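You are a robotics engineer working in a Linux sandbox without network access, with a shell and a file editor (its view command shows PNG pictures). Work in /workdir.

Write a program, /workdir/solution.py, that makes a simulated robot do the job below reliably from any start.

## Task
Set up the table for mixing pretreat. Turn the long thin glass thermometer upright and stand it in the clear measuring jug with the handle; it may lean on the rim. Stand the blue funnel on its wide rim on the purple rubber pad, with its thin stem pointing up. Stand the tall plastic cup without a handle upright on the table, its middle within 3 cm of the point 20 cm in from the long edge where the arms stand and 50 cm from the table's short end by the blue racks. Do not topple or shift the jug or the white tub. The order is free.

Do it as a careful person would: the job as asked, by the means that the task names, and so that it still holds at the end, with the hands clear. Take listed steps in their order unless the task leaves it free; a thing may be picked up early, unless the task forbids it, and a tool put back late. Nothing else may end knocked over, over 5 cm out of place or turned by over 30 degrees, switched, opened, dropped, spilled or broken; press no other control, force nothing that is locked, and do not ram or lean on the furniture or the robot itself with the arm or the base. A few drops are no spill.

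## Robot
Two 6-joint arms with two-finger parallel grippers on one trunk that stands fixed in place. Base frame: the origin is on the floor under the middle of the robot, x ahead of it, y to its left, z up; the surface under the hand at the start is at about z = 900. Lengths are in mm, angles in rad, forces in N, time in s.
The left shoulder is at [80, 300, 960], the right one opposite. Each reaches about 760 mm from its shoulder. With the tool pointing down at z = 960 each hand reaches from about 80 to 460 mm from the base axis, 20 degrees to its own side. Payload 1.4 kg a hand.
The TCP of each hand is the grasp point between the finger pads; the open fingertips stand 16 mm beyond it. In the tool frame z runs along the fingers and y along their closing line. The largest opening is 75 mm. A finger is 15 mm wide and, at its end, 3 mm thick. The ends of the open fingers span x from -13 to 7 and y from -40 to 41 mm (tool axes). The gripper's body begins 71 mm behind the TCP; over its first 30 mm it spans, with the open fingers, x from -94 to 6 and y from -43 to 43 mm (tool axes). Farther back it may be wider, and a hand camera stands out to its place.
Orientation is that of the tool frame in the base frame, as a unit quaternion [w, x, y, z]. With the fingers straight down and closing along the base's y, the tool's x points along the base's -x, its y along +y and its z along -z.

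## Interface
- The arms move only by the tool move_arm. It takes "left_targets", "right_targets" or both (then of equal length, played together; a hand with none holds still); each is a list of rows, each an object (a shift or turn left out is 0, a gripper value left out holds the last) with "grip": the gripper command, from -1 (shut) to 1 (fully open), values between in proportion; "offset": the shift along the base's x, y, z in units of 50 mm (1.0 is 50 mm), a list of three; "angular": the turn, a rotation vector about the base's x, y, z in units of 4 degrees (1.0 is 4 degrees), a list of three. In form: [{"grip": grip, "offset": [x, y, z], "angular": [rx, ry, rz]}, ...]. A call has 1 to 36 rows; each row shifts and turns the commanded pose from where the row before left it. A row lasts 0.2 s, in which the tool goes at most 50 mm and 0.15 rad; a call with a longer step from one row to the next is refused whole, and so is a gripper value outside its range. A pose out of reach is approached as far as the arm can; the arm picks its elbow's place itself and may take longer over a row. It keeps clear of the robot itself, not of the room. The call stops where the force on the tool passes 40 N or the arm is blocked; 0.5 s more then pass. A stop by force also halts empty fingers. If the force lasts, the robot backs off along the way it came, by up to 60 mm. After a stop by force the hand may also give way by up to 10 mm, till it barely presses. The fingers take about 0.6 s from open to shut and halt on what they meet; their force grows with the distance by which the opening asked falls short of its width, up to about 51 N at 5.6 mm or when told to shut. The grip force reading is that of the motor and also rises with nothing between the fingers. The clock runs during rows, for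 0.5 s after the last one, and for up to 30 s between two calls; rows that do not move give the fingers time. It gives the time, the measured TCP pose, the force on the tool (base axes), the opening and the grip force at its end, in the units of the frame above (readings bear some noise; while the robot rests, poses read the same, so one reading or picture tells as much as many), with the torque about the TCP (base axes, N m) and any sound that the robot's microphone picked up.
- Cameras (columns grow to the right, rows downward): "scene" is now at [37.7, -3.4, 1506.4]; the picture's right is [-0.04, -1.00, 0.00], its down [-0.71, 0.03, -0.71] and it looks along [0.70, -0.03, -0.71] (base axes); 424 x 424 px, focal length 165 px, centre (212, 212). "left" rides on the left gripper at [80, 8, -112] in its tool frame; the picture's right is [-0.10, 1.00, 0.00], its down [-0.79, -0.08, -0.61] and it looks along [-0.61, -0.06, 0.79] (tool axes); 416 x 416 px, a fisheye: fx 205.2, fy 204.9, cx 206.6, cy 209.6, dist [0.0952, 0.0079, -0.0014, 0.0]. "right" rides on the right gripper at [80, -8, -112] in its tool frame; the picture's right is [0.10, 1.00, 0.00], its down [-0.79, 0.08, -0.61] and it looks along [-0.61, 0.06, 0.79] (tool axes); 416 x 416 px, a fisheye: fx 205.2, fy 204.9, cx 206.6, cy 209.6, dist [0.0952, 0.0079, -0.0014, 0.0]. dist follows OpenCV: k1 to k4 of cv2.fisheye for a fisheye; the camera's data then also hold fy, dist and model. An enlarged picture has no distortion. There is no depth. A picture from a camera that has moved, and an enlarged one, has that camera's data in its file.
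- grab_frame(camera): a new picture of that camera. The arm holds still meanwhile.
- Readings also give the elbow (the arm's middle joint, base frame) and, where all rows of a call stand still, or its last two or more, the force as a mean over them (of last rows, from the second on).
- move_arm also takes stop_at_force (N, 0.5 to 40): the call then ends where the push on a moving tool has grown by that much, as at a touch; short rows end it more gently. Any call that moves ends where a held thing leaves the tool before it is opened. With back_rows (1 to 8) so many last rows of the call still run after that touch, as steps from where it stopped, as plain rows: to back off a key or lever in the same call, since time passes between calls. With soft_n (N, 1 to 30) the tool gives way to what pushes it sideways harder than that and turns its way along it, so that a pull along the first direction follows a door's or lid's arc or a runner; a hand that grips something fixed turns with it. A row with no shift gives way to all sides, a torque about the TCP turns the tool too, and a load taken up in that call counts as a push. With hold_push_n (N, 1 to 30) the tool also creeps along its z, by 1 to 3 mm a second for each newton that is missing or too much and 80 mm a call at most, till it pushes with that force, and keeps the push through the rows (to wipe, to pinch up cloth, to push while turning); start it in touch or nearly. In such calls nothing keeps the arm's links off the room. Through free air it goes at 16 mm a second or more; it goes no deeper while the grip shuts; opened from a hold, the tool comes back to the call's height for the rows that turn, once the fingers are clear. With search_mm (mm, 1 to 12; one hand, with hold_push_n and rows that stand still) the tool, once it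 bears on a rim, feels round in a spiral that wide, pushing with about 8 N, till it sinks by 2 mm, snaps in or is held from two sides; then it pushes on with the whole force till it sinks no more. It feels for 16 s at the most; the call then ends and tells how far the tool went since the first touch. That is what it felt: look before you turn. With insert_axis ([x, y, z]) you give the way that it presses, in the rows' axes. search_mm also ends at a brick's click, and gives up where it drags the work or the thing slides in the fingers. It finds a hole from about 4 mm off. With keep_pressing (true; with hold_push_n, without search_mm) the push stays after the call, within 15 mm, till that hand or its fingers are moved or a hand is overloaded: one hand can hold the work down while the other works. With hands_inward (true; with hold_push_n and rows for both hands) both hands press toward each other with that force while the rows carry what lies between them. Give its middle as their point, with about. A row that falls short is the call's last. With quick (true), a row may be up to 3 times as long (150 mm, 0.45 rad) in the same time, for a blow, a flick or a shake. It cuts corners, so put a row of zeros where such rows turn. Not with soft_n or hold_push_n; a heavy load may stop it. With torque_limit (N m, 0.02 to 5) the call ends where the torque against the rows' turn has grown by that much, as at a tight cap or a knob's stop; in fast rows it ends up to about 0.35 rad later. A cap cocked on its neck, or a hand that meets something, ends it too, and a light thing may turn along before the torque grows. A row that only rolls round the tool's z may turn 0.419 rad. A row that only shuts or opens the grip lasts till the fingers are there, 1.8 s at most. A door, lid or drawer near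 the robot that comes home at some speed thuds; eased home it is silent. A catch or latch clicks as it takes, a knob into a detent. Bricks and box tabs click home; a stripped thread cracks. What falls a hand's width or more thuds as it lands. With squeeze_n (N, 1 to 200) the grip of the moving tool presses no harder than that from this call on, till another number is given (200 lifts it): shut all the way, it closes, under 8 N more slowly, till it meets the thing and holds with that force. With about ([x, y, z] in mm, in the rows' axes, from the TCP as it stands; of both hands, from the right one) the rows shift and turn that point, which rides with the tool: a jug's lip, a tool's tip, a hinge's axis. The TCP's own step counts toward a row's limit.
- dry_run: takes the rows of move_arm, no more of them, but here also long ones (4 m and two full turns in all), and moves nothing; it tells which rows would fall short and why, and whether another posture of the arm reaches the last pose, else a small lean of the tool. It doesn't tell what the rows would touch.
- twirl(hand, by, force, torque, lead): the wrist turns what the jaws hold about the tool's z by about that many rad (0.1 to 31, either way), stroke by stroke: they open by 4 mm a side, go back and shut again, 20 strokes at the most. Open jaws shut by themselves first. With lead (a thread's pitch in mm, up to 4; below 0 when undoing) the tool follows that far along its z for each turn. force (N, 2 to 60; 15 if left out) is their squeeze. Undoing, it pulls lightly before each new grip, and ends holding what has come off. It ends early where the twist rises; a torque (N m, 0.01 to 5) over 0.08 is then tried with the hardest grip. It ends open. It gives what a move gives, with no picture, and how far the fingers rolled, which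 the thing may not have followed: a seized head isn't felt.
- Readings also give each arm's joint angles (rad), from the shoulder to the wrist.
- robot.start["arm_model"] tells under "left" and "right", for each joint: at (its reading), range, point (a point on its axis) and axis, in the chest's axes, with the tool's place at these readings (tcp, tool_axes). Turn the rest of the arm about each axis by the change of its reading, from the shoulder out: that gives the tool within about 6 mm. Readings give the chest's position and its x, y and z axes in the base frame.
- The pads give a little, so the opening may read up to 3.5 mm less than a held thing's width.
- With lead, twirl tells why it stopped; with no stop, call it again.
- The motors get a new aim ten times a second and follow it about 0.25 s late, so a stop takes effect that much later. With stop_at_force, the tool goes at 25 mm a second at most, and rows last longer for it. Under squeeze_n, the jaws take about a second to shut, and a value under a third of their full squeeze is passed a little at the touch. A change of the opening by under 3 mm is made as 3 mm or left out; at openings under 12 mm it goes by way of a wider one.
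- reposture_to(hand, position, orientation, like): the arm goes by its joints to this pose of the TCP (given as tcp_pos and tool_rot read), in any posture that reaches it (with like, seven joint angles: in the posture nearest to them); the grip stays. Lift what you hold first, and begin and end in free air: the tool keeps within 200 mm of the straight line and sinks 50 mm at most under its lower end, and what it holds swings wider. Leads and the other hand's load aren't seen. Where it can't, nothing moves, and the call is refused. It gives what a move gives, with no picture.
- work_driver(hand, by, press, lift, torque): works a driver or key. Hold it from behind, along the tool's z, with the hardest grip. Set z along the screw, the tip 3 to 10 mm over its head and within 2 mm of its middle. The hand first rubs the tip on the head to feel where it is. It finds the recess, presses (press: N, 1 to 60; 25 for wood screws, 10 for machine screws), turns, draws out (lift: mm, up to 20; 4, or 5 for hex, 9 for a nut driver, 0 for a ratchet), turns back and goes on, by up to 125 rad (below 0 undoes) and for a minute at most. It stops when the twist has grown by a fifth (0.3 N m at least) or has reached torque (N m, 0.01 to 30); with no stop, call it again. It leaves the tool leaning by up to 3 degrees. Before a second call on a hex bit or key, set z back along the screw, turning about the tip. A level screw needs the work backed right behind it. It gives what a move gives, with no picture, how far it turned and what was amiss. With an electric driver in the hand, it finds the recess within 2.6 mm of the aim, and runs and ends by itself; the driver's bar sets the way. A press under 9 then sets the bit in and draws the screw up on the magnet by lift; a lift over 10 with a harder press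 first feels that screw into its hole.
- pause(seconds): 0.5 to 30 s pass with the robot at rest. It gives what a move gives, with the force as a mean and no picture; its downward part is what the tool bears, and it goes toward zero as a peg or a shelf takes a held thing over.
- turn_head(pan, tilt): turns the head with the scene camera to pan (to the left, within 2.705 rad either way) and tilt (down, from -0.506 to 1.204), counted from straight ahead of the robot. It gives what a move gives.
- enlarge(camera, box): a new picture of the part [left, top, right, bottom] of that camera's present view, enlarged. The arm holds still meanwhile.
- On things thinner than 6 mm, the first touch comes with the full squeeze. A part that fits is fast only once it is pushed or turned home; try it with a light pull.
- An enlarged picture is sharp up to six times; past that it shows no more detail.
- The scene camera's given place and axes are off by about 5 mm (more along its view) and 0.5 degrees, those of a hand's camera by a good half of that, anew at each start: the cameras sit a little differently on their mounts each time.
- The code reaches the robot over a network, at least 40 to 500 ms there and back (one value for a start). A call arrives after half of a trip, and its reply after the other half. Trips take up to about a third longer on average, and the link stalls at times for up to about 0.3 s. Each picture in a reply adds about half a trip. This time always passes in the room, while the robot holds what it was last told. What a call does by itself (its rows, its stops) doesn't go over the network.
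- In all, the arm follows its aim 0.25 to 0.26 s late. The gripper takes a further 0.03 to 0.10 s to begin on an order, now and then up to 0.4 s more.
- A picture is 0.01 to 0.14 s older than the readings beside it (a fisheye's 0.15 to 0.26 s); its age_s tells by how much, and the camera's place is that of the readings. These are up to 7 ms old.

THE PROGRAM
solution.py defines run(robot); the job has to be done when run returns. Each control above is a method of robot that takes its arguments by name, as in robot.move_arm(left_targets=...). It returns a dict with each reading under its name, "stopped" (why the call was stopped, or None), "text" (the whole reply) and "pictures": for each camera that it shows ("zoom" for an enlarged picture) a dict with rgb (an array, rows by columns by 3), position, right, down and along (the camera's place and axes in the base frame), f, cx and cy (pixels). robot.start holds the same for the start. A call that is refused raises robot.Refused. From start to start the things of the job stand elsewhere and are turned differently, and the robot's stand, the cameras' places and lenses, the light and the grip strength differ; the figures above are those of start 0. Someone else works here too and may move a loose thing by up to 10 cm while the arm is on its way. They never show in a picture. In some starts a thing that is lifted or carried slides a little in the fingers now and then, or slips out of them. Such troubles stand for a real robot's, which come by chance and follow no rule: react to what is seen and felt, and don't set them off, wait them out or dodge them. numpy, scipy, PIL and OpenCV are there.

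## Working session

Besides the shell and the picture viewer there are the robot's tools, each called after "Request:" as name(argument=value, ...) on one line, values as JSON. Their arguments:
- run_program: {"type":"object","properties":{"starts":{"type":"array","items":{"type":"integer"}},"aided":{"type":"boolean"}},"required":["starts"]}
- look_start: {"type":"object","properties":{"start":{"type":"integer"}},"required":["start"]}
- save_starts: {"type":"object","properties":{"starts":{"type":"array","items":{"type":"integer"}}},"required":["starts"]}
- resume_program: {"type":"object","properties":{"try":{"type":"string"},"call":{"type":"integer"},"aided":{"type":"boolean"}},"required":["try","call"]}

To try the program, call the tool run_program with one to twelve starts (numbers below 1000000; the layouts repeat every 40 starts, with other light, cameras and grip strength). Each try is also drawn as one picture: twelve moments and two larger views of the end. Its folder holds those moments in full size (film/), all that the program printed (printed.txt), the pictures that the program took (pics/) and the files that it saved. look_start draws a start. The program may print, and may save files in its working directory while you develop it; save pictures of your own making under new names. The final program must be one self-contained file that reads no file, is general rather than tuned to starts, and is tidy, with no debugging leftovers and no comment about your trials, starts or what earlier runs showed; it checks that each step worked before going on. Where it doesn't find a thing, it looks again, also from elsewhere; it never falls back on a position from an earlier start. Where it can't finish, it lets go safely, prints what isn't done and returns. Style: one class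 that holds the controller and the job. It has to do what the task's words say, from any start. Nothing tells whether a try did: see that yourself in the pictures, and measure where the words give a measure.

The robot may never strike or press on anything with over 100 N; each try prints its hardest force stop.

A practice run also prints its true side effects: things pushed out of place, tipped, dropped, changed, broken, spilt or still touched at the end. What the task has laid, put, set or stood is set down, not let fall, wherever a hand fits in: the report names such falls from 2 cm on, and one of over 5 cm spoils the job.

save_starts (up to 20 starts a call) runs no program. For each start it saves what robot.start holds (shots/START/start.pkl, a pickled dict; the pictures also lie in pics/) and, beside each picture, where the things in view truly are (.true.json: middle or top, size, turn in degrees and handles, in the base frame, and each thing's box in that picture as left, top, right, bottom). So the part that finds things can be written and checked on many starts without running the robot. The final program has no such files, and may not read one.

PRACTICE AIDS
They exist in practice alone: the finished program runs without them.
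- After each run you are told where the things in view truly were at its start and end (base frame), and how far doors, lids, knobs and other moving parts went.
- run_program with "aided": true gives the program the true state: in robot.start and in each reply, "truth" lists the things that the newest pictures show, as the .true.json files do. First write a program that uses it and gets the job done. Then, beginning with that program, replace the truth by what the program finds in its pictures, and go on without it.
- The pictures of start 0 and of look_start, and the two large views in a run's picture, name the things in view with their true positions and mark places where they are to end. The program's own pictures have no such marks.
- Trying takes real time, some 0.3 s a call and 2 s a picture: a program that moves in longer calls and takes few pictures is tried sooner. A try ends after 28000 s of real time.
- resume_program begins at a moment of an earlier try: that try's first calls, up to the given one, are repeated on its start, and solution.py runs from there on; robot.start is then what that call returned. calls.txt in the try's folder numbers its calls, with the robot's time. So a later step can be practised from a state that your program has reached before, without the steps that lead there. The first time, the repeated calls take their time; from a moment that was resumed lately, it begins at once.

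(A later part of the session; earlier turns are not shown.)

```bash
cd /workdir && cat src/c_find.py
```

```text
    # ------------------------------------------------------------------ finding things

    def on_table(self, x, y):
        """The point x in from the near edge and y along from the short end."""
        return self.corner + np.multiply.outer(x, self.inward) + np.multiply.outer(y, np.cross(self.inward, UP))

    def edge_gap(self, points):
        """How far inside the free part of the table the points lie."""
        x, y = (points - self.corner) @ self.inward, (points - self.corner) @ np.cross(self.inward, UP)
        return np.minimum(np.minimum(x, TABLE_DEPTH - x), np.minimum(y, WORK_LENGTH - y))

    def table_edges(self, corner, inward):
        along = np.cross(inward, UP)
        far = corner + TABLE_DEPTH * inward
        return [self.segment(corner, corner + WORK_LENGTH * along, 12), self.segment(corner, far, 12),
                self.segment(far, far + WORK_LENGTH * along, 12)]

    def find_table(self, view):
        """Finds the table's corner by the racks, and how far the scene camera sits from where it is said to."""
        light = np.log(view['rgb'].mean(-1))

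        def rise(points, way):
            inside, outside = (self.sample(light, self.project(view, points + k * np.array(way))) for k in (1, -1))
            return np.clip(inside - outside, -0.1, 0.25).mean(1)

        xs, ys = np.arange(180.0, 620.0, 3.0), np.arange(50.0, 900.0, 3.0)
        lines = np.stack(np.broadcast_arrays(xs[:, None], np.linspace(-350, 200, 60), TABLE_Z), -1)
        far = rise(lines + [TABLE_DEPTH, 0, 0], (-18, 0, 0))
        near = xs[(rise(lines, (7, 0, 0)) + cv2.dilate(far, np.ones((15, 1)))[:, 0]).argmax()]
        lines = np.stack(np.broadcast_arrays(near + np.linspace(30, 720, 60), ys[:, None], TABLE_Z), -1)
        end = ys[(rise(lines, (0, -8, 0)) + rise(lines, (0, -30, 0))).argmax()]

        def model(x, _):
            edges = self.table_edges(np.array([x[6], x[7], TABLE_Z]), self.heading(x[8]))
            return [(self.displaced(view, x), *edge) for edge in edges]

        x, merits = self.fit_edges(model, [0] * 6 + [near, end, 0], [3, 3, 3, 0.4, 0.4, 0.4, 30, 30, 0.005],
                                   (8, 6, 4, 3, 2, 1.5, 1))
        if min(merits) < 0.35:
            return False
        self.head_error, self.corner, self.inward = x[:6], np.array([x[6], x[7], TABLE_Z]), self.heading(x[8])
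        return True

    def tint(self, view):
        """The logarithm of the view's colours against that of the bare table."""
        spots = self.on_table(*np.meshgrid(np.arange(10, TABLE_DEPTH, 15), np.arange(10, WORK_LENGTH, 15)))
        pixels = self.project(view, spots)
        tones = self.sample(view['rgb'], pixels)[self.in_sight(view, pixels)]
        if len(tones) < 20:
            tones = view['rgb'].reshape(-1, 3)
        return np.log(view['rgb'] / np.median(tones[tones.sum(1) >= np.median(tones.sum(1))], axis=0))

    def excess(self, view, colour):
        """By how much each pixel is of that colour; below zero where it isn't."""
        red, green, blue = np.moveaxis(self.tint(view), -1, 0)
        redness = np.minimum(red - green, red - blue) - 0.5 * np.abs(green - blue)
        return {'red': redness - 0.25, 'pale red': redness - 0.09, 'yellow': np.minimum(red - blue, green - blue) - 0.27,
                'blue': np.minimum(blue - red - 0.35, blue - green - 0.2), 'white': np.minimum(red, green) + 0.45,
                'purple': np.minimum(np.minimum(red, blue) - green - 0.08, -0.6 - green)}[colour]

    def patches(self, view, colour):
        """Patches of a colour as (strength, pixels), the strongest first."""
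        excess = self.excess(view, colour)
        count, labels, stats, _ = cv2.connectedComponentsWithStats(((excess > 0) & ~view['hidden']).astype(np.uint8))
        strengths = np.bincount(labels.ravel(), np.maximum(excess, 0).ravel(), count)
        order = [k for k in np.argsort(-strengths) if k > 0 and stats[k, cv2.CC_STAT_AREA] >= 3]
        return [(strengths[k], np.argwhere(labels == k)[:, ::-1] + 0.5) for k in order[:60]]

    def rank_places(self, view, name, feet):
        """How well the outline of an upright cup, jug or tub shows with its foot at each of these places."""
        (r0, _), (r1, height), (rim, top) = PROFILE[name][0], PROFILE[name][1], PROFILE[name][-1]
        offset = view['eye'] - feet
        bearing = np.arctan2(offset[:, 1], offset[:, 0])[:, None]
        half = np.arccos(np.clip((r0 + (r1 - r0) / height * offset[:, 2:]) / np.hypot(offset[:, :1], offset[:, 1:2]), -1, 1))
        around = np.linspace(0, 2 * np.pi, 16, endpoint=False)
        up = np.linspace(0.08, 0.88, 7)[:, None]
        left, right, base = self.heading(bearing + half), self.heading(bearing - half), bearing + half * np.linspace(-1, 1, 9)
        wall = [(out * (r0 + (r1 - r0) * up) + height * up * UP, out * (r1 - r0) + height * UP + 0 * up) for out in (left, right)]
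        rings = [(r0 * self.heading(base), self.heading(base + np.pi / 2)),
                 (rim * self.heading(bearing + around) + top * UP, self.heading(bearing + around + np.pi / 2))]
        points, tangents = (np.concatenate(column, axis=1) for column in zip(*wall, *rings))
        return self.support(view, feet[:, None] + points, tangents, 0.9)

    def fit_upright(self, view, name, foot):
        """The foot of an upright thing that stands about there, and how well its outline shows."""
        def model(x, held):
            points, tangents = self.outline(name, np.append(held, foot[2]), view['eye'], 4)
            return [(view, points + np.append(x - held, 0), tangents)]

        scale = view['focal'][0] / np.linalg.norm(foot - view['eye'])
        x, (merit,) = self.fit_edges(model, foot[:2], [15, 15], [max(1.2, scale * w) for w in (8, 5, 3, 2, 1.5, 1.5)])
        return np.append(x, foot[2]), merit

    def masked(self, view, *bodies):
        """The view with the pictures of these convex sets of points marked as hidden."""
        hidden = view['hidden'].astype(np.uint8)
        for points in bodies:
            hull = cv2.convexHull(np.clip(self.project(view, points), -3000, 3000).astype(np.int32))
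            cv2.fillConvexPoly(hidden, hull, 1)
            cv2.polylines(hidden, [hull], True, 1, 7)
        return dict(view, hidden=hidden > 0)

    def without(self, view, name, foot):
        """The view with an upright thing marked as hidden."""
        rings = [foot + r * self.heading(np.linspace(0, 2 * np.pi, 24)) + z * UP for r, z in PROFILE[name]]
        return self.masked(view, *(np.vstack(pair) for pair in zip(rings, rings[1:])))

    def find_vessel(self, view, name, taken, near=None):
        """The foot of the upright cup, jug or tub; it doesn't share a place with any of the feet in taken."""
        feet = self.on_table(*np.meshgrid(np.arange(25, TABLE_DEPTH - 20, 5), np.arange(25, WORK_LENGTH, 6))).reshape(-1, 3)
        if near is not None:
            feet = feet[np.linalg.norm(feet - near, axis=1) < 130]
        for foot in taken:
            feet = feet[np.linalg.norm(feet - foot, axis=1) > 70]
        merits, leads = self.rank_places(view, name, feet), []
        for _ in range(3):
            best = feet[merits.argmax()]
            leads.append(self.fit_upright(view, name, best)[0])
            merits[np.linalg.norm(feet - best, axis=1) < 30] = -1
        merits = self.rank_places(view, name, np.array(leads))
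        return leads[merits.argmax()] if merits.max() > MIN_MERIT[name] else None

    def find_funnel(self, view, pad):
        """The foot of the funnel where it stands on its rim, on the table or on the pad."""
        for _, pixels in self.patches(view, 'blue'):
            middle = self.cast(view, pixels.mean(0), TABLE_Z + 25)
            area = len(pixels) * (np.linalg.norm(middle - view['eye']) / view['focal'][0]) ** 2
            if self.edge_gap(middle) > 0 and 3000 < area < 16000:
                on_pad = pad is not None and self.pad_gap(pad, middle) < 40
                foot, merit = self.fit_upright(view, 'funnel', np.append(middle[:2], TABLE_Z + on_pad * PAD_SIZE[2]))
                if merit > 0.55:
                    return foot
        return None

    def pad_gap(self, pad, point):
        """How far the point lies outside the pad, seen from above; below zero inside it."""
        offset = point - pad[0]
        return np.maximum(abs(offset @ pad[1]) - PAD_SIZE[0] / 2, abs(offset @ np.cross(pad[1], UP)) - PAD_SIZE[1] / 2)

    def find_pad(self, view):
        """The middle of the pad's top and the direction of its length: where it covers most purple and least bare table."""
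        step = 2.5
        spots = self.on_table(*np.meshgrid(np.arange(0, TABLE_DEPTH, step), np.arange(0, WORK_LENGTH, step))) + PAD_SIZE[2] * UP
        pixels = self.project(view, spots - 4 * UP)
        purple, white = ((self.sample(self.excess(view, colour), pixels) > 0) & self.in_sight(view, pixels) for colour in ('purple', 'white'))
        votes = cv2.morphologyEx(purple.astype(np.float32), cv2.MORPH_OPEN, np.ones((2, 2))) - white
        around = spots[:73, :73] - spots[36, 36]
        best = 1200 / step ** 2, None
        for way in self.heading(np.radians(np.arange(0.0, 180.0, 4.0))):
            cover = cv2.filter2D(votes, -1, (self.pad_gap((0, way), around) < 2).astype(np.float32), borderType=cv2.BORDER_CONSTANT)
            if cover.max() > best[0]:
                best = cover.max(), (spots[cover > 0.98 * cover.max()].mean(0), way)
        return best[1]

    def find_lying_rod(self, view):
        """The lower end of the thermometer and its direction, where it lies on the table."""
        marks = []
        for colour in ('red', 'yellow'):
            spots = [(strength, self.cast(view, pixels.mean(0), TABLE_Z + ROD_RADIUS), len(pixels))
                     for strength, pixels in self.patches(view, colour)]
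            marks.append([(strength, p) for strength, p, count in spots if self.edge_gap(p) > -100
                          and count * (np.linalg.norm(p - view['eye']) / view['focal'][0]) ** 2 < 700])
        pairs = [(a * b, bulb, collar) for a, bulb in marks[0] for b, collar in marks[1]
                 if abs(np.linalg.norm(collar - bulb) - COLLAR_AT + BULB_AT) < 20 and self.edge_gap((bulb + collar) / 2) > 0]
        if not pairs:
            return None
        _, bulb, collar = max(pairs, key=lambda pair: pair[0])
        way = self.unit(collar - bulb)
        return (bulb + collar) / 2 - way * (BULB_AT + COLLAR_AT) / 2, way

    def find_standing_rod(self, view, jug):
        """The lower end of the thermometer and its direction, where it stands in the jug."""
        bulbs = [self.cast(view, pixels.mean(0), TABLE_Z + 13) for _, pixels in self.patches(view, 'pale red')]
        collars = [self.ray(view, pixels.mean(0)) for _, pixels in self.patches(view, 'yellow')]
        for bulb, ray in itertools.product([b for b in bulbs if np.hypot(*(b - jug)[:2]) < 54], collars):
            nearest = (bulb - view['eye']) @ ray
            spare = (COLLAR_AT - BULB_AT) ** 2 - np.sum((view['eye'] + nearest * ray - bulb) ** 2)
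            for side in (-1, 1) if spare > 0 else ():
                way = self.unit(view['eye'] + (nearest + side * np.sqrt(spare)) * ray - bulb)
                if way[2] > 0.75 and np.hypot(*(bulb + way * 132 / way[2] - jug)[:2]) < 68:
                    return bulb - BULB_AT * way, way
        return None

    def fit_marks(self, view, marks, spread, doubt, bulb='red'):
        """Adjusts parameters till bulb and collar, which marks(x) gives, are where the picture shows them.

        Looks up to about doubt mm from where they are expected. Returns the parameters, the independent ways in which
        they may still be off (one standard deviation in each row), and the colours that were seen.
        """
        x, seen = np.zeros(len(spread)), {}
        for k, colour in enumerate((bulb, 'yellow')):
            expected = marks(x)[k]
            scale = view['focal'][0] / np.linalg.norm(expected - view['eye'])
            spots = [(min(strength / scale ** 2, 10), pixels.mean(0)) for strength, pixels in self.patches(view, colour)
                     if len(pixels) < (300, 700)[k] * scale ** 2]
            weights = [strength * np.exp(-2 * np.sum((at - self.project(view, expected)) ** 2) / (scale * doubt) ** 2)
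                       for strength, at in spots]
            if spots and max(weights) > 1:
                seen[colour] = k, spots[np.argmax(weights)][1], scale

        def misfit(x):
            pixels = self.project(view, marks(x * spread))
            return np.concatenate([x] + [(pixels[k] - at) / (1.5 * scale) for k, at, scale in seen.values()])

        fit = least_squares(misfit, x)
        return fit.x * spread, np.linalg.cholesky(np.linalg.inv(fit.jac.T @ fit.jac)).T * spread, list(seen)
```

```bash
cd /workdir && cat src/d_kin.py src/e_plan.py
```

```text
    # ------------------------------------------------------------------ poses and kinematics

    @staticmethod
    def turn(axis, angle):
        """Poses (4 x 4) that turn about the x, y or z axis (0, 1 or 2)."""
        pose = np.tile(np.eye(4), (*np.shape(angle), 1, 1))
        i, j = (axis + 1) % 3, (axis + 2) % 3
        pose[..., i, i] = pose[..., j, j] = np.cos(angle)
        pose[..., j, i] = np.sin(angle)
        pose[..., i, j] = -pose[..., j, i]
        return pose

    @staticmethod
    def shift(offset):
        """Poses (4 x 4) that only shift."""
        pose = np.tile(np.eye(4), (*np.shape(offset)[:-1], 1, 1))
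        pose[..., :3, 3] = offset
        return pose

    @staticmethod
    def apply(pose, points):
        return points @ np.swapaxes(pose[..., :3, :3], -1, -2) + pose[..., None, :3, 3]

    @staticmethod
    def mount(hand):
        """Where the arm's first axis meets the height of its shoulder."""
        return np.array([60.0, 300.0 * SIDE[hand], 960.0])

    @staticmethod
    def home(hand):
        return HOME * [SIDE[hand], 1, 1, 1, 1, 1]

    def bearing(self, hand, points):
        offset = points - self.mount(hand)
        return np.arctan2(offset[..., 1], offset[..., 0])

    def links(self, hand, q):
        """The poses of elbow, forearm's end, wrist centre and tool for these joint angles."""
        shoulder = self.shift(self.mount(hand)) @ self.turn(2, q[..., 0]) @ self.shift([20, 0, 0])
        elbow = shoulder @ self.turn(1, q[..., 1]) @ self.shift([0, 0, 264])
        forearm = elbow @ self.turn(1, q[..., 2]) @ self.shift([-60, 0, 245])
        wrist = forearm @ self.turn(1, q[..., 3]) @ self.shift([0, 0, 74])
        return elbow, forearm, wrist, wrist @ self.turn(0, q[..., 4]) @ self.turn(2, q[..., 5]) @ self.shift(WRIST_TO_TCP)

    def tool_pose(self, hand, q):
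        return self.links(hand, q)[-1]

    def joints_for(self, hand, pose):
        """Joint angles that give these tool poses; NaN where there are none."""
        wrist = pose[..., :3, 3] - pose[..., :3, :3] @ WRIST_TO_TCP
        base = self.bearing(hand, wrist)
        local = self.turn(2, -base) @ pose
        pitch = (np.arctan2(local[..., 0, 2], local[..., 2, 2]) + np.pi / 4) % (2 * np.pi) - np.pi / 4
        wrist = wrist - self.mount(hand)
        out = np.hypot(wrist[..., 0], wrist[..., 1]) - 20 - 74 * np.sin(pitch)
        up = wrist[..., 2] - 74 * np.cos(pitch)
        forearm = np.hypot(60, 245)
        bend = np.arccos(np.clip((out ** 2 + up ** 2 - 264 ** 2 - forearm ** 2) / (2 * 264 * forearm), -1, 1))
        shoulder = np.arctan2(out, up) - np.arctan2(forearm * np.sin(bend), 264 + forearm * np.cos(bend))
        elbow = bend + np.arctan2(60, 245)
        q = np.stack([base, shoulder, elbow, pitch - shoulder - elbow, -np.arcsin(np.clip(local[..., 1, 2], -1, 1)),
                      np.arctan2(local[..., 1, 0], local[..., 1, 1])], -1)
        readings = q - self.play[hand]
        allowed = ((readings >= JOINT_LOW) & (readings <= JOINT_HIGH)).all(-1) & (bend > 0)
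        return np.where(allowed[..., None], q, np.nan)

    def drawn_back(self, hand, pose, up, back):
        """The pose raised, and drawn back toward the arm's own axis."""
        return self.shift(up * UP - back * self.heading(self.bearing(hand, pose[..., :3, 3]))) @ pose

    # ------------------------------------------------------------------ keeping clear

    def obstacles(self, scene, *skip):
        """The things of a scene as upright cylinders (x, y, radius, top)."""
        press = self.on_table(0, WORK_LENGTH + 9000)
        cylinders = [(0, 0, 70, 1600), (*press[:2], 9000, PRESS_TOP)]
        for name, place in scene.items():
            if name in skip:
                continue
            if name == 'pad':
                cylinders += [(*(place[0] + k * place[1])[:2], 54, place[0][2]) for k in (-42, 0, 42)]
            elif self.stands(name, place):
                cylinders.append((*scene['jug'][:2], 115, TABLE_Z + ROD_LENGTH + 5))
            elif name == 'rod':
                cylinders += [(*(place[0] + k * place[1])[:2], 14, TABLE_Z + 13) for k in np.linspace(8, 292, 11)]
            else:
                tiers = {'cup': [(50, 141)], 'tub': [(49, 110)], 'jug': [(112, 147)],
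                         'funnel': [(78, 8), (50, 30), (30, 60), (12, 126)]}[name]
                cylinders += [(*place[:2], radius, place[2] + top) for radius, top in tiers]
        return np.array(cylinders, float)

    @staticmethod
    def body_balls(name):
        """A thing of the job as balls (x, y, z, radius) in its own frame."""
        if name == 'rod':
            return np.array([(x, 0, 0, 6) for x in np.linspace(5, ROD_LENGTH - 5, 15)])
        around = np.linspace(0, 2 * np.pi, 10, endpoint=False)
        rings = {'cup': [(28, 8, 8), (20, 60, 22), (24, 118, 25)], 'funnel': [(68, 8, 8), (30, 20, 18)]}[name]
        return np.array([(r * np.cos(a), r * np.sin(a), z, size) for r, z, size in rings for a in around])

    @staticmethod
    def gaps(centres, radii, cylinders):
        """The least distance of each set of balls from the cylinders; below zero where they overlap."""
        beside = np.hypot(centres[..., :1] - cylinders[:, 0], centres[..., 1:2] - cylinders[:, 1]) - cylinders[:, 2]
        above = centres[..., 2:] - cylinders[:, 3]
        distance = np.hypot(np.maximum(beside, 0), np.maximum(above, 0)) + np.minimum(np.maximum(beside, above), 0)
        return (distance.min(-1) - radii).min(-1)

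    def clearance(self, hand, q, cylinders, opening, load=None):
        """The least gap that arm, hand and load (balls in the tool frame) leave to the things and the table."""
        elbow, forearm, wrist, tool = self.links(hand, q)
        fingers = FINGER_BALLS + [0, opening / 2, 0, 0]
        balls = np.vstack([fingers, fingers * [1, -1, 1, 1], HAND_BALLS] + ([] if load is None else [load]))
        arm = [elbow + (forearm - elbow) * k for k in (0, 0.25, 0.5, 0.75, 1)] + [(forearm + wrist) / 2]
        centres = np.concatenate([self.apply(tool, balls[:, :3]), np.stack(arm, -3)[..., :3, 3]], -2)
        radii = np.append(balls[:, 3], [ARM_RADIUS] * len(arm))
        over_table = centres[..., 2] - radii - TABLE_Z + 5
        over_table[..., [0, 1, len(fingers), len(fingers) + 1]] += 30
        over_table[..., 2 * len(fingers) + len(HAND_BALLS):len(balls)] += 15
        return np.minimum(self.gaps(centres, radii, cylinders), over_table.min(-1))

    def clearest(self, hand, paths, cylinders, opening, load=None):
        """The first of these paths (arrays of joint angles) that keeps well clear, else the best that is clear at all."""
        best, best_gap = None, -8.0
        for path in paths:
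            if not np.isnan(path).any():
                gaps = self.clearance(hand, path, cylinders, opening, load)
                travel = np.append(0, np.linalg.norm(np.diff(self.tool_pose(hand, path)[:, :3, 3], axis=0), axis=1).cumsum())
                needed = np.minimum(np.minimum(gaps[0] + 0.1 * travel, gaps[-1] + 0.1 * (travel[-1] - travel)) - 4, 22)
                if (gaps >= needed).all():
                    return path
                if gaps.min() > 4 and (gaps - needed).min() > best_gap:
                    best, best_gap = path, (gaps - needed).min()
        return best

    @staticmethod
    def through(stops, step):
        """Points at most about one step apart on the straight lines through the stops."""
        legs = [np.linspace(a, b, int(np.nan_to_num(np.abs((b - a) / step).max())) + 2)[1:] for a, b in zip(stops, stops[1:])]
        return np.vstack([stops[0], *legs])

    def free_path(self, hand, start, end, cylinders, opening, load=None):
        """Joint angles from start to end, by way of higher poses where the direct way isn't clear."""
        def escapes(q):
            pose = self.tool_pose(hand, q)
            ways = [self.joints_for(hand, self.drawn_back(hand, pose, up, back))
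                    for up, back in ((50, 20), (100, 50), (30, 90), (170, 90), (100, 0))]
            return [[]] + [[way] for way in ways if not np.isnan(way[0])]

        def length(stops):
            return (np.abs(np.diff(stops, axis=0)) * [3, 3, 2, 1, 1, 0.5]).sum() + 0.2 * len(stops)

        high = [np.array([base, *shape, *wrist]) for base in (start[0], end[0], start[0] + 0.5, start[0] - 0.5)
                for shape in (HOME[1:4], (0.0, 1.25, 1.4), (0.3, 0.6, 1.2), (0.2, 0.9, 0.6))
                for wrist in (start[4:], end[4:])]
        middles = [[]] + [[q] for q in high] + [[q, np.append(end[0], q[1:])] for q in high[:8]]
        options = sorted(([start, *a, *b, *c, end] for a in escapes(start) for b in middles for c in escapes(end)), key=length)
        return self.clearest(hand, (self.through(stops, 0.04) for stops in options), cylinders, opening, load)

    def level_path(self, hand, start, end, cylinders, load):
        """Joint angles between two poses that differ by a turn about the vertical: as low and short as is clear."""
        def stop(position, twist):
            return np.append(position, twist)

        def path(up, via):
            (a, twist_a), (b, twist_b) = ends
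            level = max(a[2], b[2]) + up
            high = [self.drawn_back(hand, pose, level - pose[2, 3], 0.5 * (level - pose[2, 3]))[:3, 3] for pose in (start, end)]
            middle = [] if via is None else [stop(np.append(via[:2], level), (twist_a + twist_b) / 2)]
            track = self.through([stop(a, twist_a), stop(high[0], twist_a), *middle, stop(high[1], twist_b), stop(b, twist_b)],
                                 np.array([15, 15, 15, 0.06]))
            angles = self.bearing(hand, track[:, :3]) - self.bearing(hand, a) + track[:, 3]
            return self.joints_for(hand, self.shift(track[:, :3]) @ self.turn(2, angles) @ self.shift(-a) @ start)

        a, b = start[:3, 3], end[:3, 3]
        turned = end[:3, :3] @ start[:3, :3].T
        twist = np.arctan2(turned[1, 0], turned[0, 0]) - self.bearing(hand, b) + self.bearing(hand, a)
        roll = self.joints_for(hand, start)[5] - self.joints_for(hand, end)[5]
        ends = (a, 0.0), (b, (twist - roll + np.pi) % (2 * np.pi) - np.pi + roll)
        vias = sorted(self.grid(70, 50), key=lambda p: np.linalg.norm((p - a)[:2]) + np.linalg.norm((p - b)[:2]))
        paths = (path(up, via) for up in (0, 25, 80, 125, 150) for via in [None, *vias[:50]])
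        return self.clearest(hand, paths, cylinders, 10, load)

    def grid(self, margin, step):
        """Points on the free part of the table that one of the hands comes near."""
        points = self.on_table(*np.meshgrid(np.arange(margin, TABLE_DEPTH - margin, step),
                                            np.arange(margin, WORK_LENGTH - margin, step))).reshape(-1, 3)
        return points[np.min([np.linalg.norm(points - self.mount(hand), axis=1) for hand in SIDE], axis=0) < 700]

    # ------------------------------------------------------------------ grips

    def facing(self, tilt):
        """The tool pointing along x and down by that many degrees, closing sideways, its camera underneath."""
        return self.turn(1, np.radians(90.0 + tilt))

    def cup_grips(self):
        """The cup is wider than the jaws open, so it is pinched by its wall, one finger inside the rim."""
        for side, tilt in itertools.product((1, -1), (12, 15, 18, 22, 26, 32, 40, 50, 60, 70)):
            slope = np.tan(np.radians(tilt))
            depth = min(17.0, 30 * slope)
            corner = [(depth / slope - min(depth * slope, 13)) / 2, 0, -depth]
            wall = self.shift([0, side * 47.3, 140]) @ self.turn(0, -side * np.radians(5))
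            yield wall @ self.shift(corner) @ self.facing(tilt) @ self.shift([-6.5, 0, -16]), (17 - depth) ** 2 / 8 + abs(tilt - 45) / 60

    def funnel_grips(self):
        """The funnel is taken by its stem."""
        for tilt, short in itertools.product((0, 4, 8, 14, 22, 32, 45, 60, 75), (2, 9)):
            height = 106 + max(0, 10 - tilt)
            yield self.shift([0, 0, height]) @ self.facing(tilt) @ self.shift([0, 0, -short]), abs(tilt - 30) / 30 + short / 3

    def rod_grips(self):
        """The thermometer is taken from above, with the fingertips down on the table."""
        for at, tilt, lean, flip in itertools.product((90, 150, 205, 230, 255), (50, 62, 75, 90, 103), (-8, 0, 8), (0, np.pi)):
            sine, cosine = np.sin(np.radians(tilt)), np.cos(np.radians(tilt))
            beyond = 16 - (ROD_RADIUS - 0.5 - 6.5 * abs(cosine)) / sine
            pose = (self.shift([at, 0, 0]) @ self.turn(0, np.radians(lean)) @ self.turn(2, flip)
                    @ self.facing(tilt) @ self.shift([0, 0, -beyond]))
            yield pose, ((tilt - 90) / 25) ** 2 + abs(lean) / 6 + abs(at - 190) / 100

    def frames_at(self, name, place):
        """The frames that a thing can be given at a place on the table; a turned thing can face any way."""
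        if name == 'rod':
            return (self.shift(place[0]) @ self.turn(2, np.arctan2(place[1][1], place[1][0])))[None]
        return self.shift(place) @ self.turn(2, np.radians(np.arange(-120.0, 121.0, 5.0)))

    def frames_in_jug(self, jug):
        """The frames of the thermometer standing in the jug, leaning a little toward the nearest part of the rim."""
        toward, spin = (a.ravel() for a in np.meshgrid(np.arange(8) * np.pi / 4, np.arange(24) * np.pi / 12))
        return (self.shift(jug + 5 * UP) @ self.turn(2, toward) @ self.shift([ROD_OFF_MIDDLE, 0, 0])
                @ self.turn(1, ROD_LEAN - np.pi / 2) @ self.turn(0, spin))

    def approach(self, name, hand, pose):
        """Where the open hand waits before it takes a thing at that pose, and where it goes after letting go."""
        if name == 'cup':
            return self.shift(28 * UP) @ pose @ self.shift([0, 0, -14])
        if name == 'funnel':
            return self.shift(6 * UP) @ pose @ self.shift([0, 0, -42])
        return self.drawn_back(hand, pose, 40, 10)

    def key_poses(self, name, hand, frames, grips, in_jug):
        """The tool at a thing, with the fingers withdrawn from it, and with the thing lifted."""
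        at = frames @ grips
        if in_jug:
            inward = -ROD_OFF_MIDDLE * self.unit(frames[..., :3, 0] * [1, 1, 0])
            return at, at @ self.shift([0, 0, -85]), self.shift(inward + OVER_JUG * UP) @ at
        return at, self.approach(name, hand, at), self.drawn_back(hand, at, CARRY_LIFT, 12)

    def rate(self, name, hand, frames, grips, cylinders, in_jug=False):
        """For each grip, the cost of using it in the best of the frames (inf if in none), and that frame."""
        costs = np.full((len(grips), len(frames)), np.inf)
        g, f = np.nonzero(~np.isnan(self.joints_for(hand, frames @ grips[:, None])[..., 0]))
        q = np.stack([self.joints_for(hand, pose) for pose in self.key_poses(name, hand, frames[f], grips[g], in_jug)])
        reached = ~np.isnan(q).any((0, 2))
        q, g, f = q[:, reached], g[reached], f[reached]
        gap = self.clearance(hand, q, cylinders, OPENING[name]).min(0)
        strain = (3 * np.maximum(1 - np.minimum(q - JOINT_LOW, JOINT_HIGH - q) / JOINT_RESERVE, 0) ** 1.5).max(0).sum(-1)
        cost = (np.maximum(30 - gap, 0) / 12) ** 2 + strain + np.maximum(0.8 - q[0, :, 2], 0) + q[0, :, 4] ** 2 + 0.1 * q[0, :, 5] ** 2
        costs[g, f] = np.where(gap > 6, cost, np.inf)
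        return costs.min(1), frames[costs.argmin(1)]

    # ------------------------------------------------------------------ planning

    def room_for(self, name, place, scene, *skip):
        """How much room a thing has at a place on the table."""
        balls = self.body_balls(name)
        centres = self.apply(self.frames_at(name, place)[0], balls[:, :3])
        to_edge = np.inf if skip else self.edge_gap(centres).min()
        return min(self.gaps(centres, balls[:, 3], self.obstacles(scene, name, *skip)), to_edge)

    def destination(self, name, scene):
        """Where a thing is to end, or None while that place is taken."""
        if name == 'rod':
            return (scene['jug'], UP) if 'jug' in scene else None
        if name == 'funnel':
            return scene['pad'][0] if 'pad' in scene and self.room_for(name, scene['pad'][0], scene, 'pad') > 0 else None
        spot = self.on_table(SPOT_IN, SPOT_ALONG)
        nearby = [spot] + list(spot + 12 * self.heading(np.arange(8) * np.pi / 4))
        return next((place for place in nearby if self.room_for(name, place, scene) > 10), None)

    def stopovers(self, name, scene):
        """Free places where a thing can be set down for a new grip or for the other hand, the handiest first."""
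        if name == 'rod':
            ways = self.heading(np.arange(12) * np.pi / 6)
            places = [(p + ROD_RADIUS * UP - 200 * way, way) for p in self.grid(60, 60) for way in ways]
            worth = [np.linalg.norm(end + 220 * way - self.mount('right')) + 0.5 * np.linalg.norm(end + 220 * way - self.mount('left'))
                     - 80 * way @ self.heading(self.bearing('right', end + 220 * way)) for end, way in places]
        else:
            places = self.grid(85, 45)
            worth = [sum(abs(np.linalg.norm(p - self.mount(hand)) - 520) for hand in SIDE) + 0.3 * np.linalg.norm(p - scene[name])
                     for p in places]
        return (places[k] for k in np.argsort(worth) if self.room_for(name, places[k], scene) > 35)

    @staticmethod
    def stands(name, place):
        """Whether this is the thermometer, and upright."""
        return name == 'rod' and place[1][2] > 0.5

    def site(self, name, place, scene):
        """The rating of every grip of either hand on a thing at that place."""
        in_jug = self.stands(name, place)
        frames = self.frames_in_jug(place[0]) if in_jug else self.frames_at(name, place)
        cylinders = self.obstacles(scene, name)
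        return {hand: self.rate(name, hand, frames, self.grips[name], cylinders, in_jug) for hand in SIDE}

    def transfers(self, name, source, target, place):
        """The cheapest transfer of each hand between two rated sites."""
        options = []
        for hand in SIDE:
            costs = source[hand][0] + target[hand][0] + self.grip_costs[name] + self.mistrust[name, hand]
            k = costs.argmin()
            options.append({'cost': costs[k], 'name': name, 'hand': hand, 'number': k, 'grip': self.grips[name][k],
                            'from': source[hand][1][k], 'to': target[hand][1][k], 'place': place})
        return sorted((t for t in options if np.isfinite(t['cost'])), key=lambda t: t['cost'])

    def load(self, name, grip):
        """A held thing as balls in the tool frame."""
        balls = self.body_balls(name)
        return np.c_[self.apply(np.linalg.inv(grip), balls[:, :3]), balls[:, 3]]

    def carry_path(self, transfer, scene):
        """Joint angles from the lifted thing to above its new place, or None."""
        name, hand, grip = transfer['name'], transfer['hand'], transfer['grip']
        in_jug = self.stands(name, transfer['place'])
        start = self.key_poses(name, hand, transfer['from'], grip, False)[2]
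        end = self.key_poses(name, hand, transfer['to'], grip, in_jug)[2]
        if in_jug:
            return self.free_path(hand, *self.joints_for(hand, np.array([start, end])), self.obstacles(scene, name), 10,
                                  self.load(name, grip))
        return self.level_path(hand, start, end, self.obstacles(scene, name), self.load(name, grip))

    def toll(self, transfer, scene):
        """What the ways to, with and from the thing add to a transfer's cost; inf where one of them is blocked."""
        name, hand, grip = transfer['name'], transfer['hand'], transfer['grip']
        in_jug = self.stands(name, transfer['place'])
        for frame, things, standing in ((transfer['from'], scene, False), (transfer['to'], {**scene, name: transfer['place']}, in_jug)):
            waiting = self.joints_for(hand, self.key_poses(name, hand, frame, grip, standing)[1])
            if self.free_path(hand, self.home(hand), waiting, self.obstacles(things), OPENING[name]) is None:
                return np.inf
        path = self.carry_path(transfer, scene)
        if path is None:
            return np.inf
        return 0.0 if in_jug else np.ptp(self.tool_pose(hand, path)[:, 2, 3]) / 40

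    def route(self, name, scene):
        """The cost of bringing a thing to its destination, directly or by way of a stopover, and the first transfer."""
        place = self.destination(name, scene)
        if place is None:
            return np.inf, None
        source, target = self.site(name, scene[name], scene), self.site(name, place, scene)
        best = np.inf, None
        for direct in self.transfers(name, source, target, place):
            if direct['cost'] < best[0]:
                best = min(best, (direct['cost'] + self.toll(direct, scene), direct), key=lambda route: route[0])
        if best[0] < STOPOVER_COST + 3 or not all(any(np.isfinite(s[h][0]).any() for h in SIDE) for s in (source, target)):
            return best
        routes = []
        for stop in itertools.islice(self.stopovers(name, scene), 60):
            middle = self.site(name, stop, scene)
            legs = zip(self.transfers(name, source, middle, stop), self.transfers(name, middle, target, place)[:1])
            routes += [(first['cost'] + second['cost'] + STOPOVER_COST, first, second) for first, second in legs]
            if len(routes) > 8:
                break
        for cost, first, second in sorted(routes, key=lambda route: route[0])[:4]:
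            if cost < best[0]:
                cost += self.toll(first, scene)
            if cost < best[0]:
                best = min(best, (cost + self.toll(second, {**scene, name: first['place']}), first), key=lambda route: route[0])
        return best

    def best_order(self, names, scene, known):
        """The cost of the best order in which to place these things, each one left undone counting 100, and its first transfer."""
        if names not in known:
            options = [(100.0 * len(names), None)]
            for name in names:
                cost, first = self.route(name, scene)
                if np.isfinite(cost):
                    rest = tuple(n for n in names if n != name)
                    after = self.best_order(rest, {**scene, name: self.destination(name, scene)}, known)[0]
                    options.append((cost + after + 0.5 * len(rest) * (name == 'rod'), first))
            known[names] = min(options, key=lambda option: option[0])
        return known[names]

    def next_transfer(self, names):
        """The transfer to make now; where the things block each other, one of them is first set aside."""
        options = [self.best_order(names, self.scene, {})]
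        for name in names if len(names) > 1 else ():
            if min(cost for cost, _ in options) < 100:
                break
            source = self.site(name, self.scene[name], self.scene)
            places = list(itertools.islice(self.stopovers(name, self.scene), 120))
            asides = (t for place in places[::8] for t in self.transfers(name, source, self.site(name, place, self.scene), place)[:1])
            for first in itertools.islice((t for t in asides if np.isfinite(self.toll(t, self.scene))), 5):
                after = self.best_order(names, {**self.scene, name: first['place']}, {})[0]
                options.append((first['cost'] + STOPOVER_COST + after, first))
                if after < 100:
                    break
        return min(options, key=lambda option: option[0])[1]
```

```bash
cd /workdir && cat src/f_move.py src/g_look.py
```

```text
    # ------------------------------------------------------------------ moving

    def read_pose(self, hand):
        w, x, y, z = self.reading[hand + '_tool_rot']
        pose = self.shift(self.reading[hand + '_tcp_pos'])
        pose[:3, :3] = Rotation.from_quat([x, y, z, w]).as_matrix()
        return pose

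    def read_joints(self, hand):
        a, mirror = self.reading[hand + '_joint angles'], -SIDE[hand]
        return np.array([mirror * a[0], a[1], a[3], a[4], mirror * (a[5] - np.pi / 2), mirror * a[6]])

    def true_joints(self, hand):
        return self.read_joints(hand) + self.play[hand]

    def true_pose(self, hand):
        return self.tool_pose(hand, self.true_joints(hand))

    @staticmethod
    def steps(poses):
        """The shifts and the turns (rotation vectors) from each pose to the next."""
        turns = Rotation.from_matrix(poses[1:, :3, :3] @ np.swapaxes(poses[:-1, :3, :3], 1, 2))
        return np.diff(poses[:, :3, 3], axis=0), turns.as_rotvec()

    def between(self, a, b, share):
        """The pose that lies this share of the way from a to b."""
        (offset,), (twist,) = self.steps(np.array([a, b]))
        pose = self.shift(a[:3, 3] + share * offset)
        pose[:3, :3] = Rotation.from_rotvec(share * twist).as_matrix() @ a[:3, :3]
        return pose

    def send(self, hand, rows, **options):
        self.reading = self.robot.move_arm(**{hand + '_targets': rows}, **options)
        if self.reading['stopped'] or 'out of reach' in self.reading['text']:
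            self.aim[hand] = self.read_pose(hand)
            raise self.Trouble(f"the {hand} arm stopped: {self.reading['stopped'] or 'out of reach'}")

    def command(self, hand, poses, pace):
        """Leads the commanded pose through these poses, with a soft start and end, at that share of the top speed."""
        poses = np.array([self.aim[hand], *poses])
        offsets, twists = self.steps(poses)
        lengths = np.maximum(np.linalg.norm(offsets, axis=1) / 50, np.linalg.norm(twists, axis=1) / 0.15) + 1e-9
        marks = np.append(0, lengths.cumsum())
        count = int(1.35 * marks[-1] / pace) + 1
        times = np.linspace(0, 1, count + 1)
        at = np.interp(marks[-1] * (times - 0.33 * np.sin(2 * np.pi * times) / (2 * np.pi)), marks, np.arange(len(poses)))
        legs = np.minimum(at.astype(int), len(poses) - 2)
        stops = np.array([self.between(poses[k], poses[k + 1], t - k) for k, t in zip(legs, at)])
        rows = [{'offset': (offset / 50).tolist(), 'angular': (np.degrees(twist) / 4).tolist()}
                for offset, twist in zip(*self.steps(stops))]
        self.aim[hand] = poses[-1]
        for first in range(0, count, 36):
            self.send(hand, rows[first:first + 36])

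    def follow(self, hand, path, pace):
        """Moves along a path of true joint angles, leading the joints by a part of what friction holds them back."""
        if path is None:
            raise self.Trouble(f'no clear way for the {hand} arm')
        lead, aims = np.zeros(6), []
        for before, q in zip(path, path[1:]):
            lead = np.clip(lead + q - before, -0.6 * JOINT_FRICTION, 0.6 * JOINT_FRICTION)
            aims.append(np.clip(q - self.play[hand] + lead, JOINT_LOW - 0.02, JOINT_HIGH + 0.02))
        self.command(hand, self.tool_pose(hand, np.array(aims)), pace)

    def reachable(self, hand, pose):
        return not np.isnan(self.joints_for(hand, pose)[0])

    def slide(self, hand, pose, pace=0.25):
        """Moves the tool straight to a true pose nearby."""
        if not self.reachable(hand, pose):
            raise self.Trouble(f'a pose is beyond the {hand} arm')
        start = self.true_pose(hand)
        path = self.joints_for(hand, np.array([self.between(start, pose, share) for share in np.linspace(0.1, 1, 10)]))
        self.follow(hand, np.vstack([self.true_joints(hand), path[~np.isnan(path[:, 0])]]), pace)

    def settle(self, hand, pose, tolerance=2.0, tries=4):
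        """Moves to a true pose nearby, and nudges each joint that friction leaves short of it."""
        self.slide(hand, pose)
        wanted = self.joints_for(hand, pose)
        for _ in range(tries):
            if np.linalg.norm((self.true_pose(hand) - pose)[:3, 3]) < tolerance:
                break
            short = wanted - self.true_joints(hand)
            aim = np.nan_to_num(self.joints_for(hand, self.aim[hand]) - self.read_joints(hand))
            way = np.sign(short) * (np.abs(short) > 0.0012)
            lead = np.where(way != 0, short + way * np.maximum(aim * way, 0.6 * JOINT_FRICTION), aim)
            aims = np.clip(self.read_joints(hand) + lead, JOINT_LOW - 0.02, JOINT_HIGH + 0.02)
            self.command(hand, [self.tool_pose(hand, aims)], 0.25)

    def travel(self, hand, q, opening, *skip):
        """Moves the empty hand to these joint angles, round whatever is in the way."""
        cylinders = self.obstacles(self.scene, *skip)
        self.follow(hand, self.free_path(hand, self.true_joints(hand), q, cylinders, opening), 0.9)

    def open_to(self, hand, opening):
        self.send(hand, [{'grip': 2 * opening / MAX_OPENING - 1}, {}], squeeze_n=200)

    def shut(self, hand, force):
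        self.send(hand, [{'grip': -1}] + [{}] * 6, squeeze_n=force)

    def width(self, hand):
        return self.reading[hand + '_width']

    def fix_aim(self, hand):
        """Commands the pose that the hand is at outright, so that the commanded pose is known again."""
        pose = self.tool_pose(hand, self.read_joints(hand))
        x, y, z, w = Rotation.from_matrix(pose[:3, :3]).as_quat()
        self.reading = self.robot.reposture_to(hand=hand, position=pose[:3, 3].tolist(), orientation=[w, x, y, z])
        self.aim[hand] = pose

    def wake(self):
        """Folds both arms back from the table, swings them out of the scene camera's view and aims the head."""
        for hand in SIDE:
            self.open_to(hand, 20)
            pose = self.read_pose(hand)
            if pose[2, 3] < 1000:
                self.command(hand, [self.drawn_back(hand, pose, 10, 45)], 0.6)
            start = self.read_joints(hand)
            shapes = [np.array([start[0], *shape, 0, 0]) for shape in (*FOLDED, HOME[1:4])]
            self.follow(hand, self.through([start, *shapes, self.home(hand)], 0.04), 0.9)
            self.fix_aim(hand)
        self.reading = self.robot.turn_head(pan=0.0, tilt=0.81)
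        self.lens = self.as_view(self.robot.grab_frame(camera='scene')['pictures']['scene'])

    # ------------------------------------------------------------------ looking

    def enlarged(self, middle, size):
        """A square of the scene camera's picture, enlarged."""
        width = self.lens['hidden'].shape[0]
        size = int(np.clip(size, 72, width))
        left, top = (int(np.clip(m - size / 2, 0, width - size)) for m in middle)
        return self.as_view(self.robot.enlarge(camera='scene', box=[left, top, left + size, top + size])['pictures']['zoom'])

    def close_up(self, points):
        """The scene camera's view of these points."""
        pixels = self.project(self.displaced(self.lens, self.head_error), points)
        return self.displaced(self.enlarged((pixels.min(0) + pixels.max(0)) / 2, np.ptp(pixels, axis=0).max() + 16), self.head_error)

    def overview(self, rows):
        """The scene camera's view of the whole work area, put together from that many rows of enlargements."""
        focal, centre = self.lens['focal'][0], self.lens['centre']
        size, span = 0.87 * focal / rows ** 0.8, min(2.4 * focal, 2 * centre[0])
        columns = sorted(np.linspace(-1, 1, int(span / size + 1.15)) * (span - size) / 2, key=abs)
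        return self.stitch([self.enlarged(centre + [u, v], size)
                            for v in np.linspace(-1, 1, rows) * (0.87 * focal - size) / 2 for u in columns])

    def hand_view(self, hand):
        """The hand camera's view, placed by the readings, with the gripper marked as hidden."""
        view = self.as_view(self.robot.grab_frame(camera=hand)['pictures'][hand])
        half = self.width(hand) / 2
        tip = [(7, 0, 16), (-6, 0, 16), (7, 3, 16), (7, 0, -8), (7, 6, -8), (-20, 0, -8), (-20, 6, -8)]
        root = tip[3:] + [(7, 2, -70), (7, 25, -45), (7, 25, -75), (-94, 2, -62), (-94, 25, -62)]
        parts = [(np.array(part) + [0, half, 0]) * [1, side, 1] for part in (tip, root) for side in (1, -1)]
        parts.append(np.array([(x, y, z) for x, z in ((8, -58), (-20, -160), (40, -160)) for y in np.linspace(-62, 62, 5)]))
        return self.masked(view, *(self.apply(self.read_pose(hand), part) for part in parts))

    def strayed(self, hand, modes):
        """The play of the joints, changed by so much in each of its modes."""
        return self.play[hand] + modes @ PLAY_MODES

    def as_read(self, hand, modes):
        """What takes true points to where the readings would put them, if the play is changed that way."""
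        q = self.read_joints(hand)
        return self.tool_pose(hand, q) @ np.linalg.inv(self.tool_pose(hand, q + self.strayed(hand, modes)))

    def moved(self, pose, points, tangents):
        return self.apply(pose, points), tangents @ np.swapaxes(pose[..., :3, :3], -1, -2)

    def best_fit(self, view, outlines, starts, model, spread, prior, width=4.0):
        """Fits a model from those few of many starts whose outlines the picture supports best, seeking edges that far."""
        def oddness(x):
            return 0.004 * np.sum(((x - prior) / spread) ** 2, -1)

        merits, fits = self.support(view, *outlines, 0.9 + width / 4.5) - oddness(starts), []
        for _ in range(int(width) - 1):
            start = starts[merits.argmax()]
            merits[np.abs((starts - start) / spread).max(1) < 0.6] = -1
            fits.append(self.fit_edges(model, start, spread, [*np.arange(width, 1.5, -1), 1.5, 1.2, 1.2], prior))
        return max(fits, key=lambda fit: fit[1][0] + 0.1 * sum(fit[1][1:]) - oddness(fit[0]))

    @staticmethod
    def guesses(prior, spread, count):
        """Parameter sets that are strewn round the prior."""
        return prior + spread * np.random.default_rng(0).normal(size=(count, len(prior)))

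    def sight_upright(self, hand, name, doubt):
        """From the hand camera's view of the cup or funnel: the play of the joints and the thing's foot, or None."""
        view, foot = self.hand_view(hand), self.scene[name]
        edges = [(points[::2], tangents[::2]) for points, tangents in self.table_edges(self.corner, self.inward)[1:]]

        def outline(x):
            eye = self.apply(np.linalg.inv(self.as_read(hand, x[:6])), view['eye'][None])[0]
            return self.outline(name, foot, eye - np.append(x[6:], 0), 3)

        def parts(x, held):
            back = self.as_read(hand, x[..., :6])
            return [self.moved(back @ self.shift(x[..., 6:] @ np.eye(2, 3)), *outline(held))] + [self.moved(back, *edge) for edge in edges]

        prior, spread = np.zeros(8), np.append([doubt] * 6, [5 * doubt + 1.5] * 2)
        starts = self.guesses(prior, spread, int(5000 * doubt))
        outlines = [np.concatenate(column, 1) for column in zip(*parts(starts, prior))]
        x, merits = self.best_fit(view, outlines, starts, lambda x, held: [(view, *part) for part in parts(x, held)],
                                  spread, prior, 3 + 5 * doubt)
        return (self.strayed(hand, x[:6]), foot + np.append(x[6:], 0)) if merits[0] > SIGHT_MERIT[name] else None

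    def sight_rod(self, hand, doubt):
        """From the hand camera's view of bulb, collar and shaft: the play of the joints and the thermometer's place, or None."""
        view, (end, way) = self.hand_view(hand), self.scene['rod']
        axis, tangents = (np.vstack([part, part]) for part in self.segment(end + 25 * way, end + 270 * way, 5))
        across = np.outer(np.repeat([1, -1], len(axis) // 2), self.unit(np.cross(way, view['eye'] - end)))

        def placed(x):
            return self.as_read(hand, x[..., :6]) @ self.shift(x[..., 6:8] @ np.eye(2, 3))

        def shaft(u):
            x = by_marks + u @ leeway
            return self.moved(placed(x), axis + (SHAFT_RADIUS + x[..., 8, None, None]) * across, tangents)

        by_marks, leeway, seen = self.fit_marks(view, lambda x: self.apply(placed(x), end + np.outer([BULB_AT, COLLAR_AT], way)),
                                                np.append([doubt] * 6, [4, 4, 0.7]), 30)
        prior, spread = np.zeros(9), np.ones(9)
        starts = self.guesses(prior, spread, 4000)
        u, (merit,) = self.best_fit(view, shaft(starts), starts, lambda u, _: [(view, *shaft(u))], spread, prior)
        x = by_marks + u @ leeway * (merit > SIGHT_MERIT['rod'])
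        return (self.strayed(hand, x[:6]), (end + np.append(x[6:8], 0), way)) if seen or merit > SIGHT_MERIT['rod'] else None

    def sight_held(self, hand, name, grip):
        """The grip in which the hand camera sees the cup or funnel, or None if it doesn't see it in the hand."""
        view, tool = self.hand_view(hand), self.read_pose(hand)

        def frame(x):
            swing = self.shift(x[..., :3]) @ self.turn(1, x[..., 3]) @ self.turn(0, x[..., 4])
            return tool @ np.linalg.inv(grip) @ self.shift(grip[:3, 3]) @ swing @ self.shift(-grip[:3, 3])

        def outline(x):
            return self.outline(name, np.zeros(3), self.apply(np.linalg.inv(frame(x)), view['eye'][None])[0], 3)

        def model(x, held):
            return [(view, *self.moved(frame(x), *outline(held)))]

        fits = []
        for swing in (0.03, 0.3):
            starts = np.array(list(itertools.product((-8, -4, 0, 4, 8), (-3, 0, 3), np.arange(-24, 7, 3), swing * np.linspace(-2.5, 2.5, 11),
                                                     (-0.06, 0, 0.06))), float)
            fits.append(self.best_fit(view, self.moved(frame(starts), *outline(np.zeros(5))), starts, model,
                                      np.array([5, 3, 8, swing, 0.05]), np.zeros(5)))
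            if fits[0][1][0] > 0.7:
                break
        x, merits = fits[-1] if fits[-1][1][0] > fits[0][1][0] + 0.15 else fits[0]
        seen = np.linalg.inv(frame(x)) @ tool
        tip = self.apply(seen, np.array([[6.5, 0, 16.0]]))[0]
        return seen if merits[0] > SIGHT_MERIT[name] and tip[2] < PROFILE[name][-1][1] + 4 else None

    def without_arm(self, view, hand):
        """The scene camera's view with a hand and its forearm marked as hidden."""
        corners = np.array(list(itertools.product((-0.85, 0.85), repeat=3)))
        elbow, forearm, _, tool = self.links(hand, self.true_joints(hand))
        balls = [centre + radius * corners for centre, radius in zip(self.apply(tool, HAND_BALLS[:, :3]), HAND_BALLS[:, 3])]
        return self.masked(view, np.vstack([link[:3, 3] + ARM_RADIUS * corners for link in (elbow, forearm)]), *balls)

    def sight_jug(self, hand):
        """Makes sure with the scene camera where the jug stands."""
        ring = self.scene['jug'] + 150 * self.heading(np.arange(8) * np.pi / 4)
        view = self.without_arm(self.close_up(np.vstack([ring, ring + 145 * UP])), hand)
        foot = self.fit_upright(view, 'jug', self.scene['jug'])[0]
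        if self.rank_places(view, 'jug', foot[None])[0] < 0.45:
            foot = self.find_vessel(view, 'jug', [], self.scene['jug'])
        if foot is None:
            raise self.Trouble('the jug is not where it was')
        self.scene['jug'] = foot

    def sight_held_rod(self, hand, grip, in_jug):
        """The grip in which the scene camera sees the held thermometer, and how many of its two marks show."""
        tool = self.true_pose(hand)

        def frame(x):
            swing = self.shift(x[:3]) @ self.turn(1, x[3]) @ self.turn(2, x[4])
            return tool @ np.linalg.inv(grip) @ self.shift([grip[0, 3], 0, 0]) @ swing @ self.shift([-grip[0, 3], 0, 0])

        def marks(x):
            return self.apply(frame(x), np.outer([BULB_AT, COLLAR_AT], [1, 0, 0]))

        view = self.close_up(np.vstack([marks(np.zeros(5)) + margin for margin in np.vstack([np.eye(3), -np.eye(3)]) * 45]))
        if in_jug:
            x, _, seen = self.fit_marks(view, marks, np.array([3, 3, 3, 0.02, 0.02]), 14, 'pale red')
        else:
            x, _, seen = self.fit_marks(view, marks, np.array([7, 5, 5, 0.1, 0.1]), 55)
        return np.linalg.inv(frame(x)) @ tool, len(seen)

    def take_stock(self, view):
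        """The things that show in a view."""
        found = {'pad': self.find_pad(view), 'rod': self.find_lying_rod(view)}
        found['funnel'] = self.find_funnel(view, found['pad'] or self.scene.get('pad'))
        feet = []
        for name in ('funnel', 'cup', 'jug', 'tub'):
            if name != 'funnel':
                found[name] = self.find_vessel(view, name, feet)
            if found[name] is not None:
                feet.append(found[name])
                view = self.without(view, name, found[name])
        return {name: place for name, place in found.items() if place is not None}

    def survey(self):
        """Looks at the whole table, and more closely for what doesn't show at first."""
        found = {}
        for rows in (1, 2):
            view = self.overview(rows)
            if self.corner is None and not self.find_table(view):
                continue
            found = {**self.take_stock(self.displaced(view, self.head_error)), **found}
            found = {**{name: self.scene[name] for name in ('pad', 'jug', 'tub') if name in self.scene}, **found}
            if 'rod' not in found and 'jug' in found:
                ring = found['jug'] + 120 * self.heading(np.arange(8) * np.pi / 4)
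                rod = self.find_standing_rod(self.close_up(np.vstack([ring, ring + ROD_LENGTH * UP])), found['jug'])
                found.update({'rod': rod} if rod else {})
            if len(found) == 6:
                break
        self.scene = found

    def is_done(self, name):
        place = self.scene.get(name)
        if place is None:
            return False
        if name == 'cup':
            return np.linalg.norm(place - self.on_table(SPOT_IN, SPOT_ALONG)) < 21
        if name == 'funnel':
            return 'pad' in self.scene and self.pad_gap(self.scene['pad'], place) < -24
        return self.stands(name, place)
```

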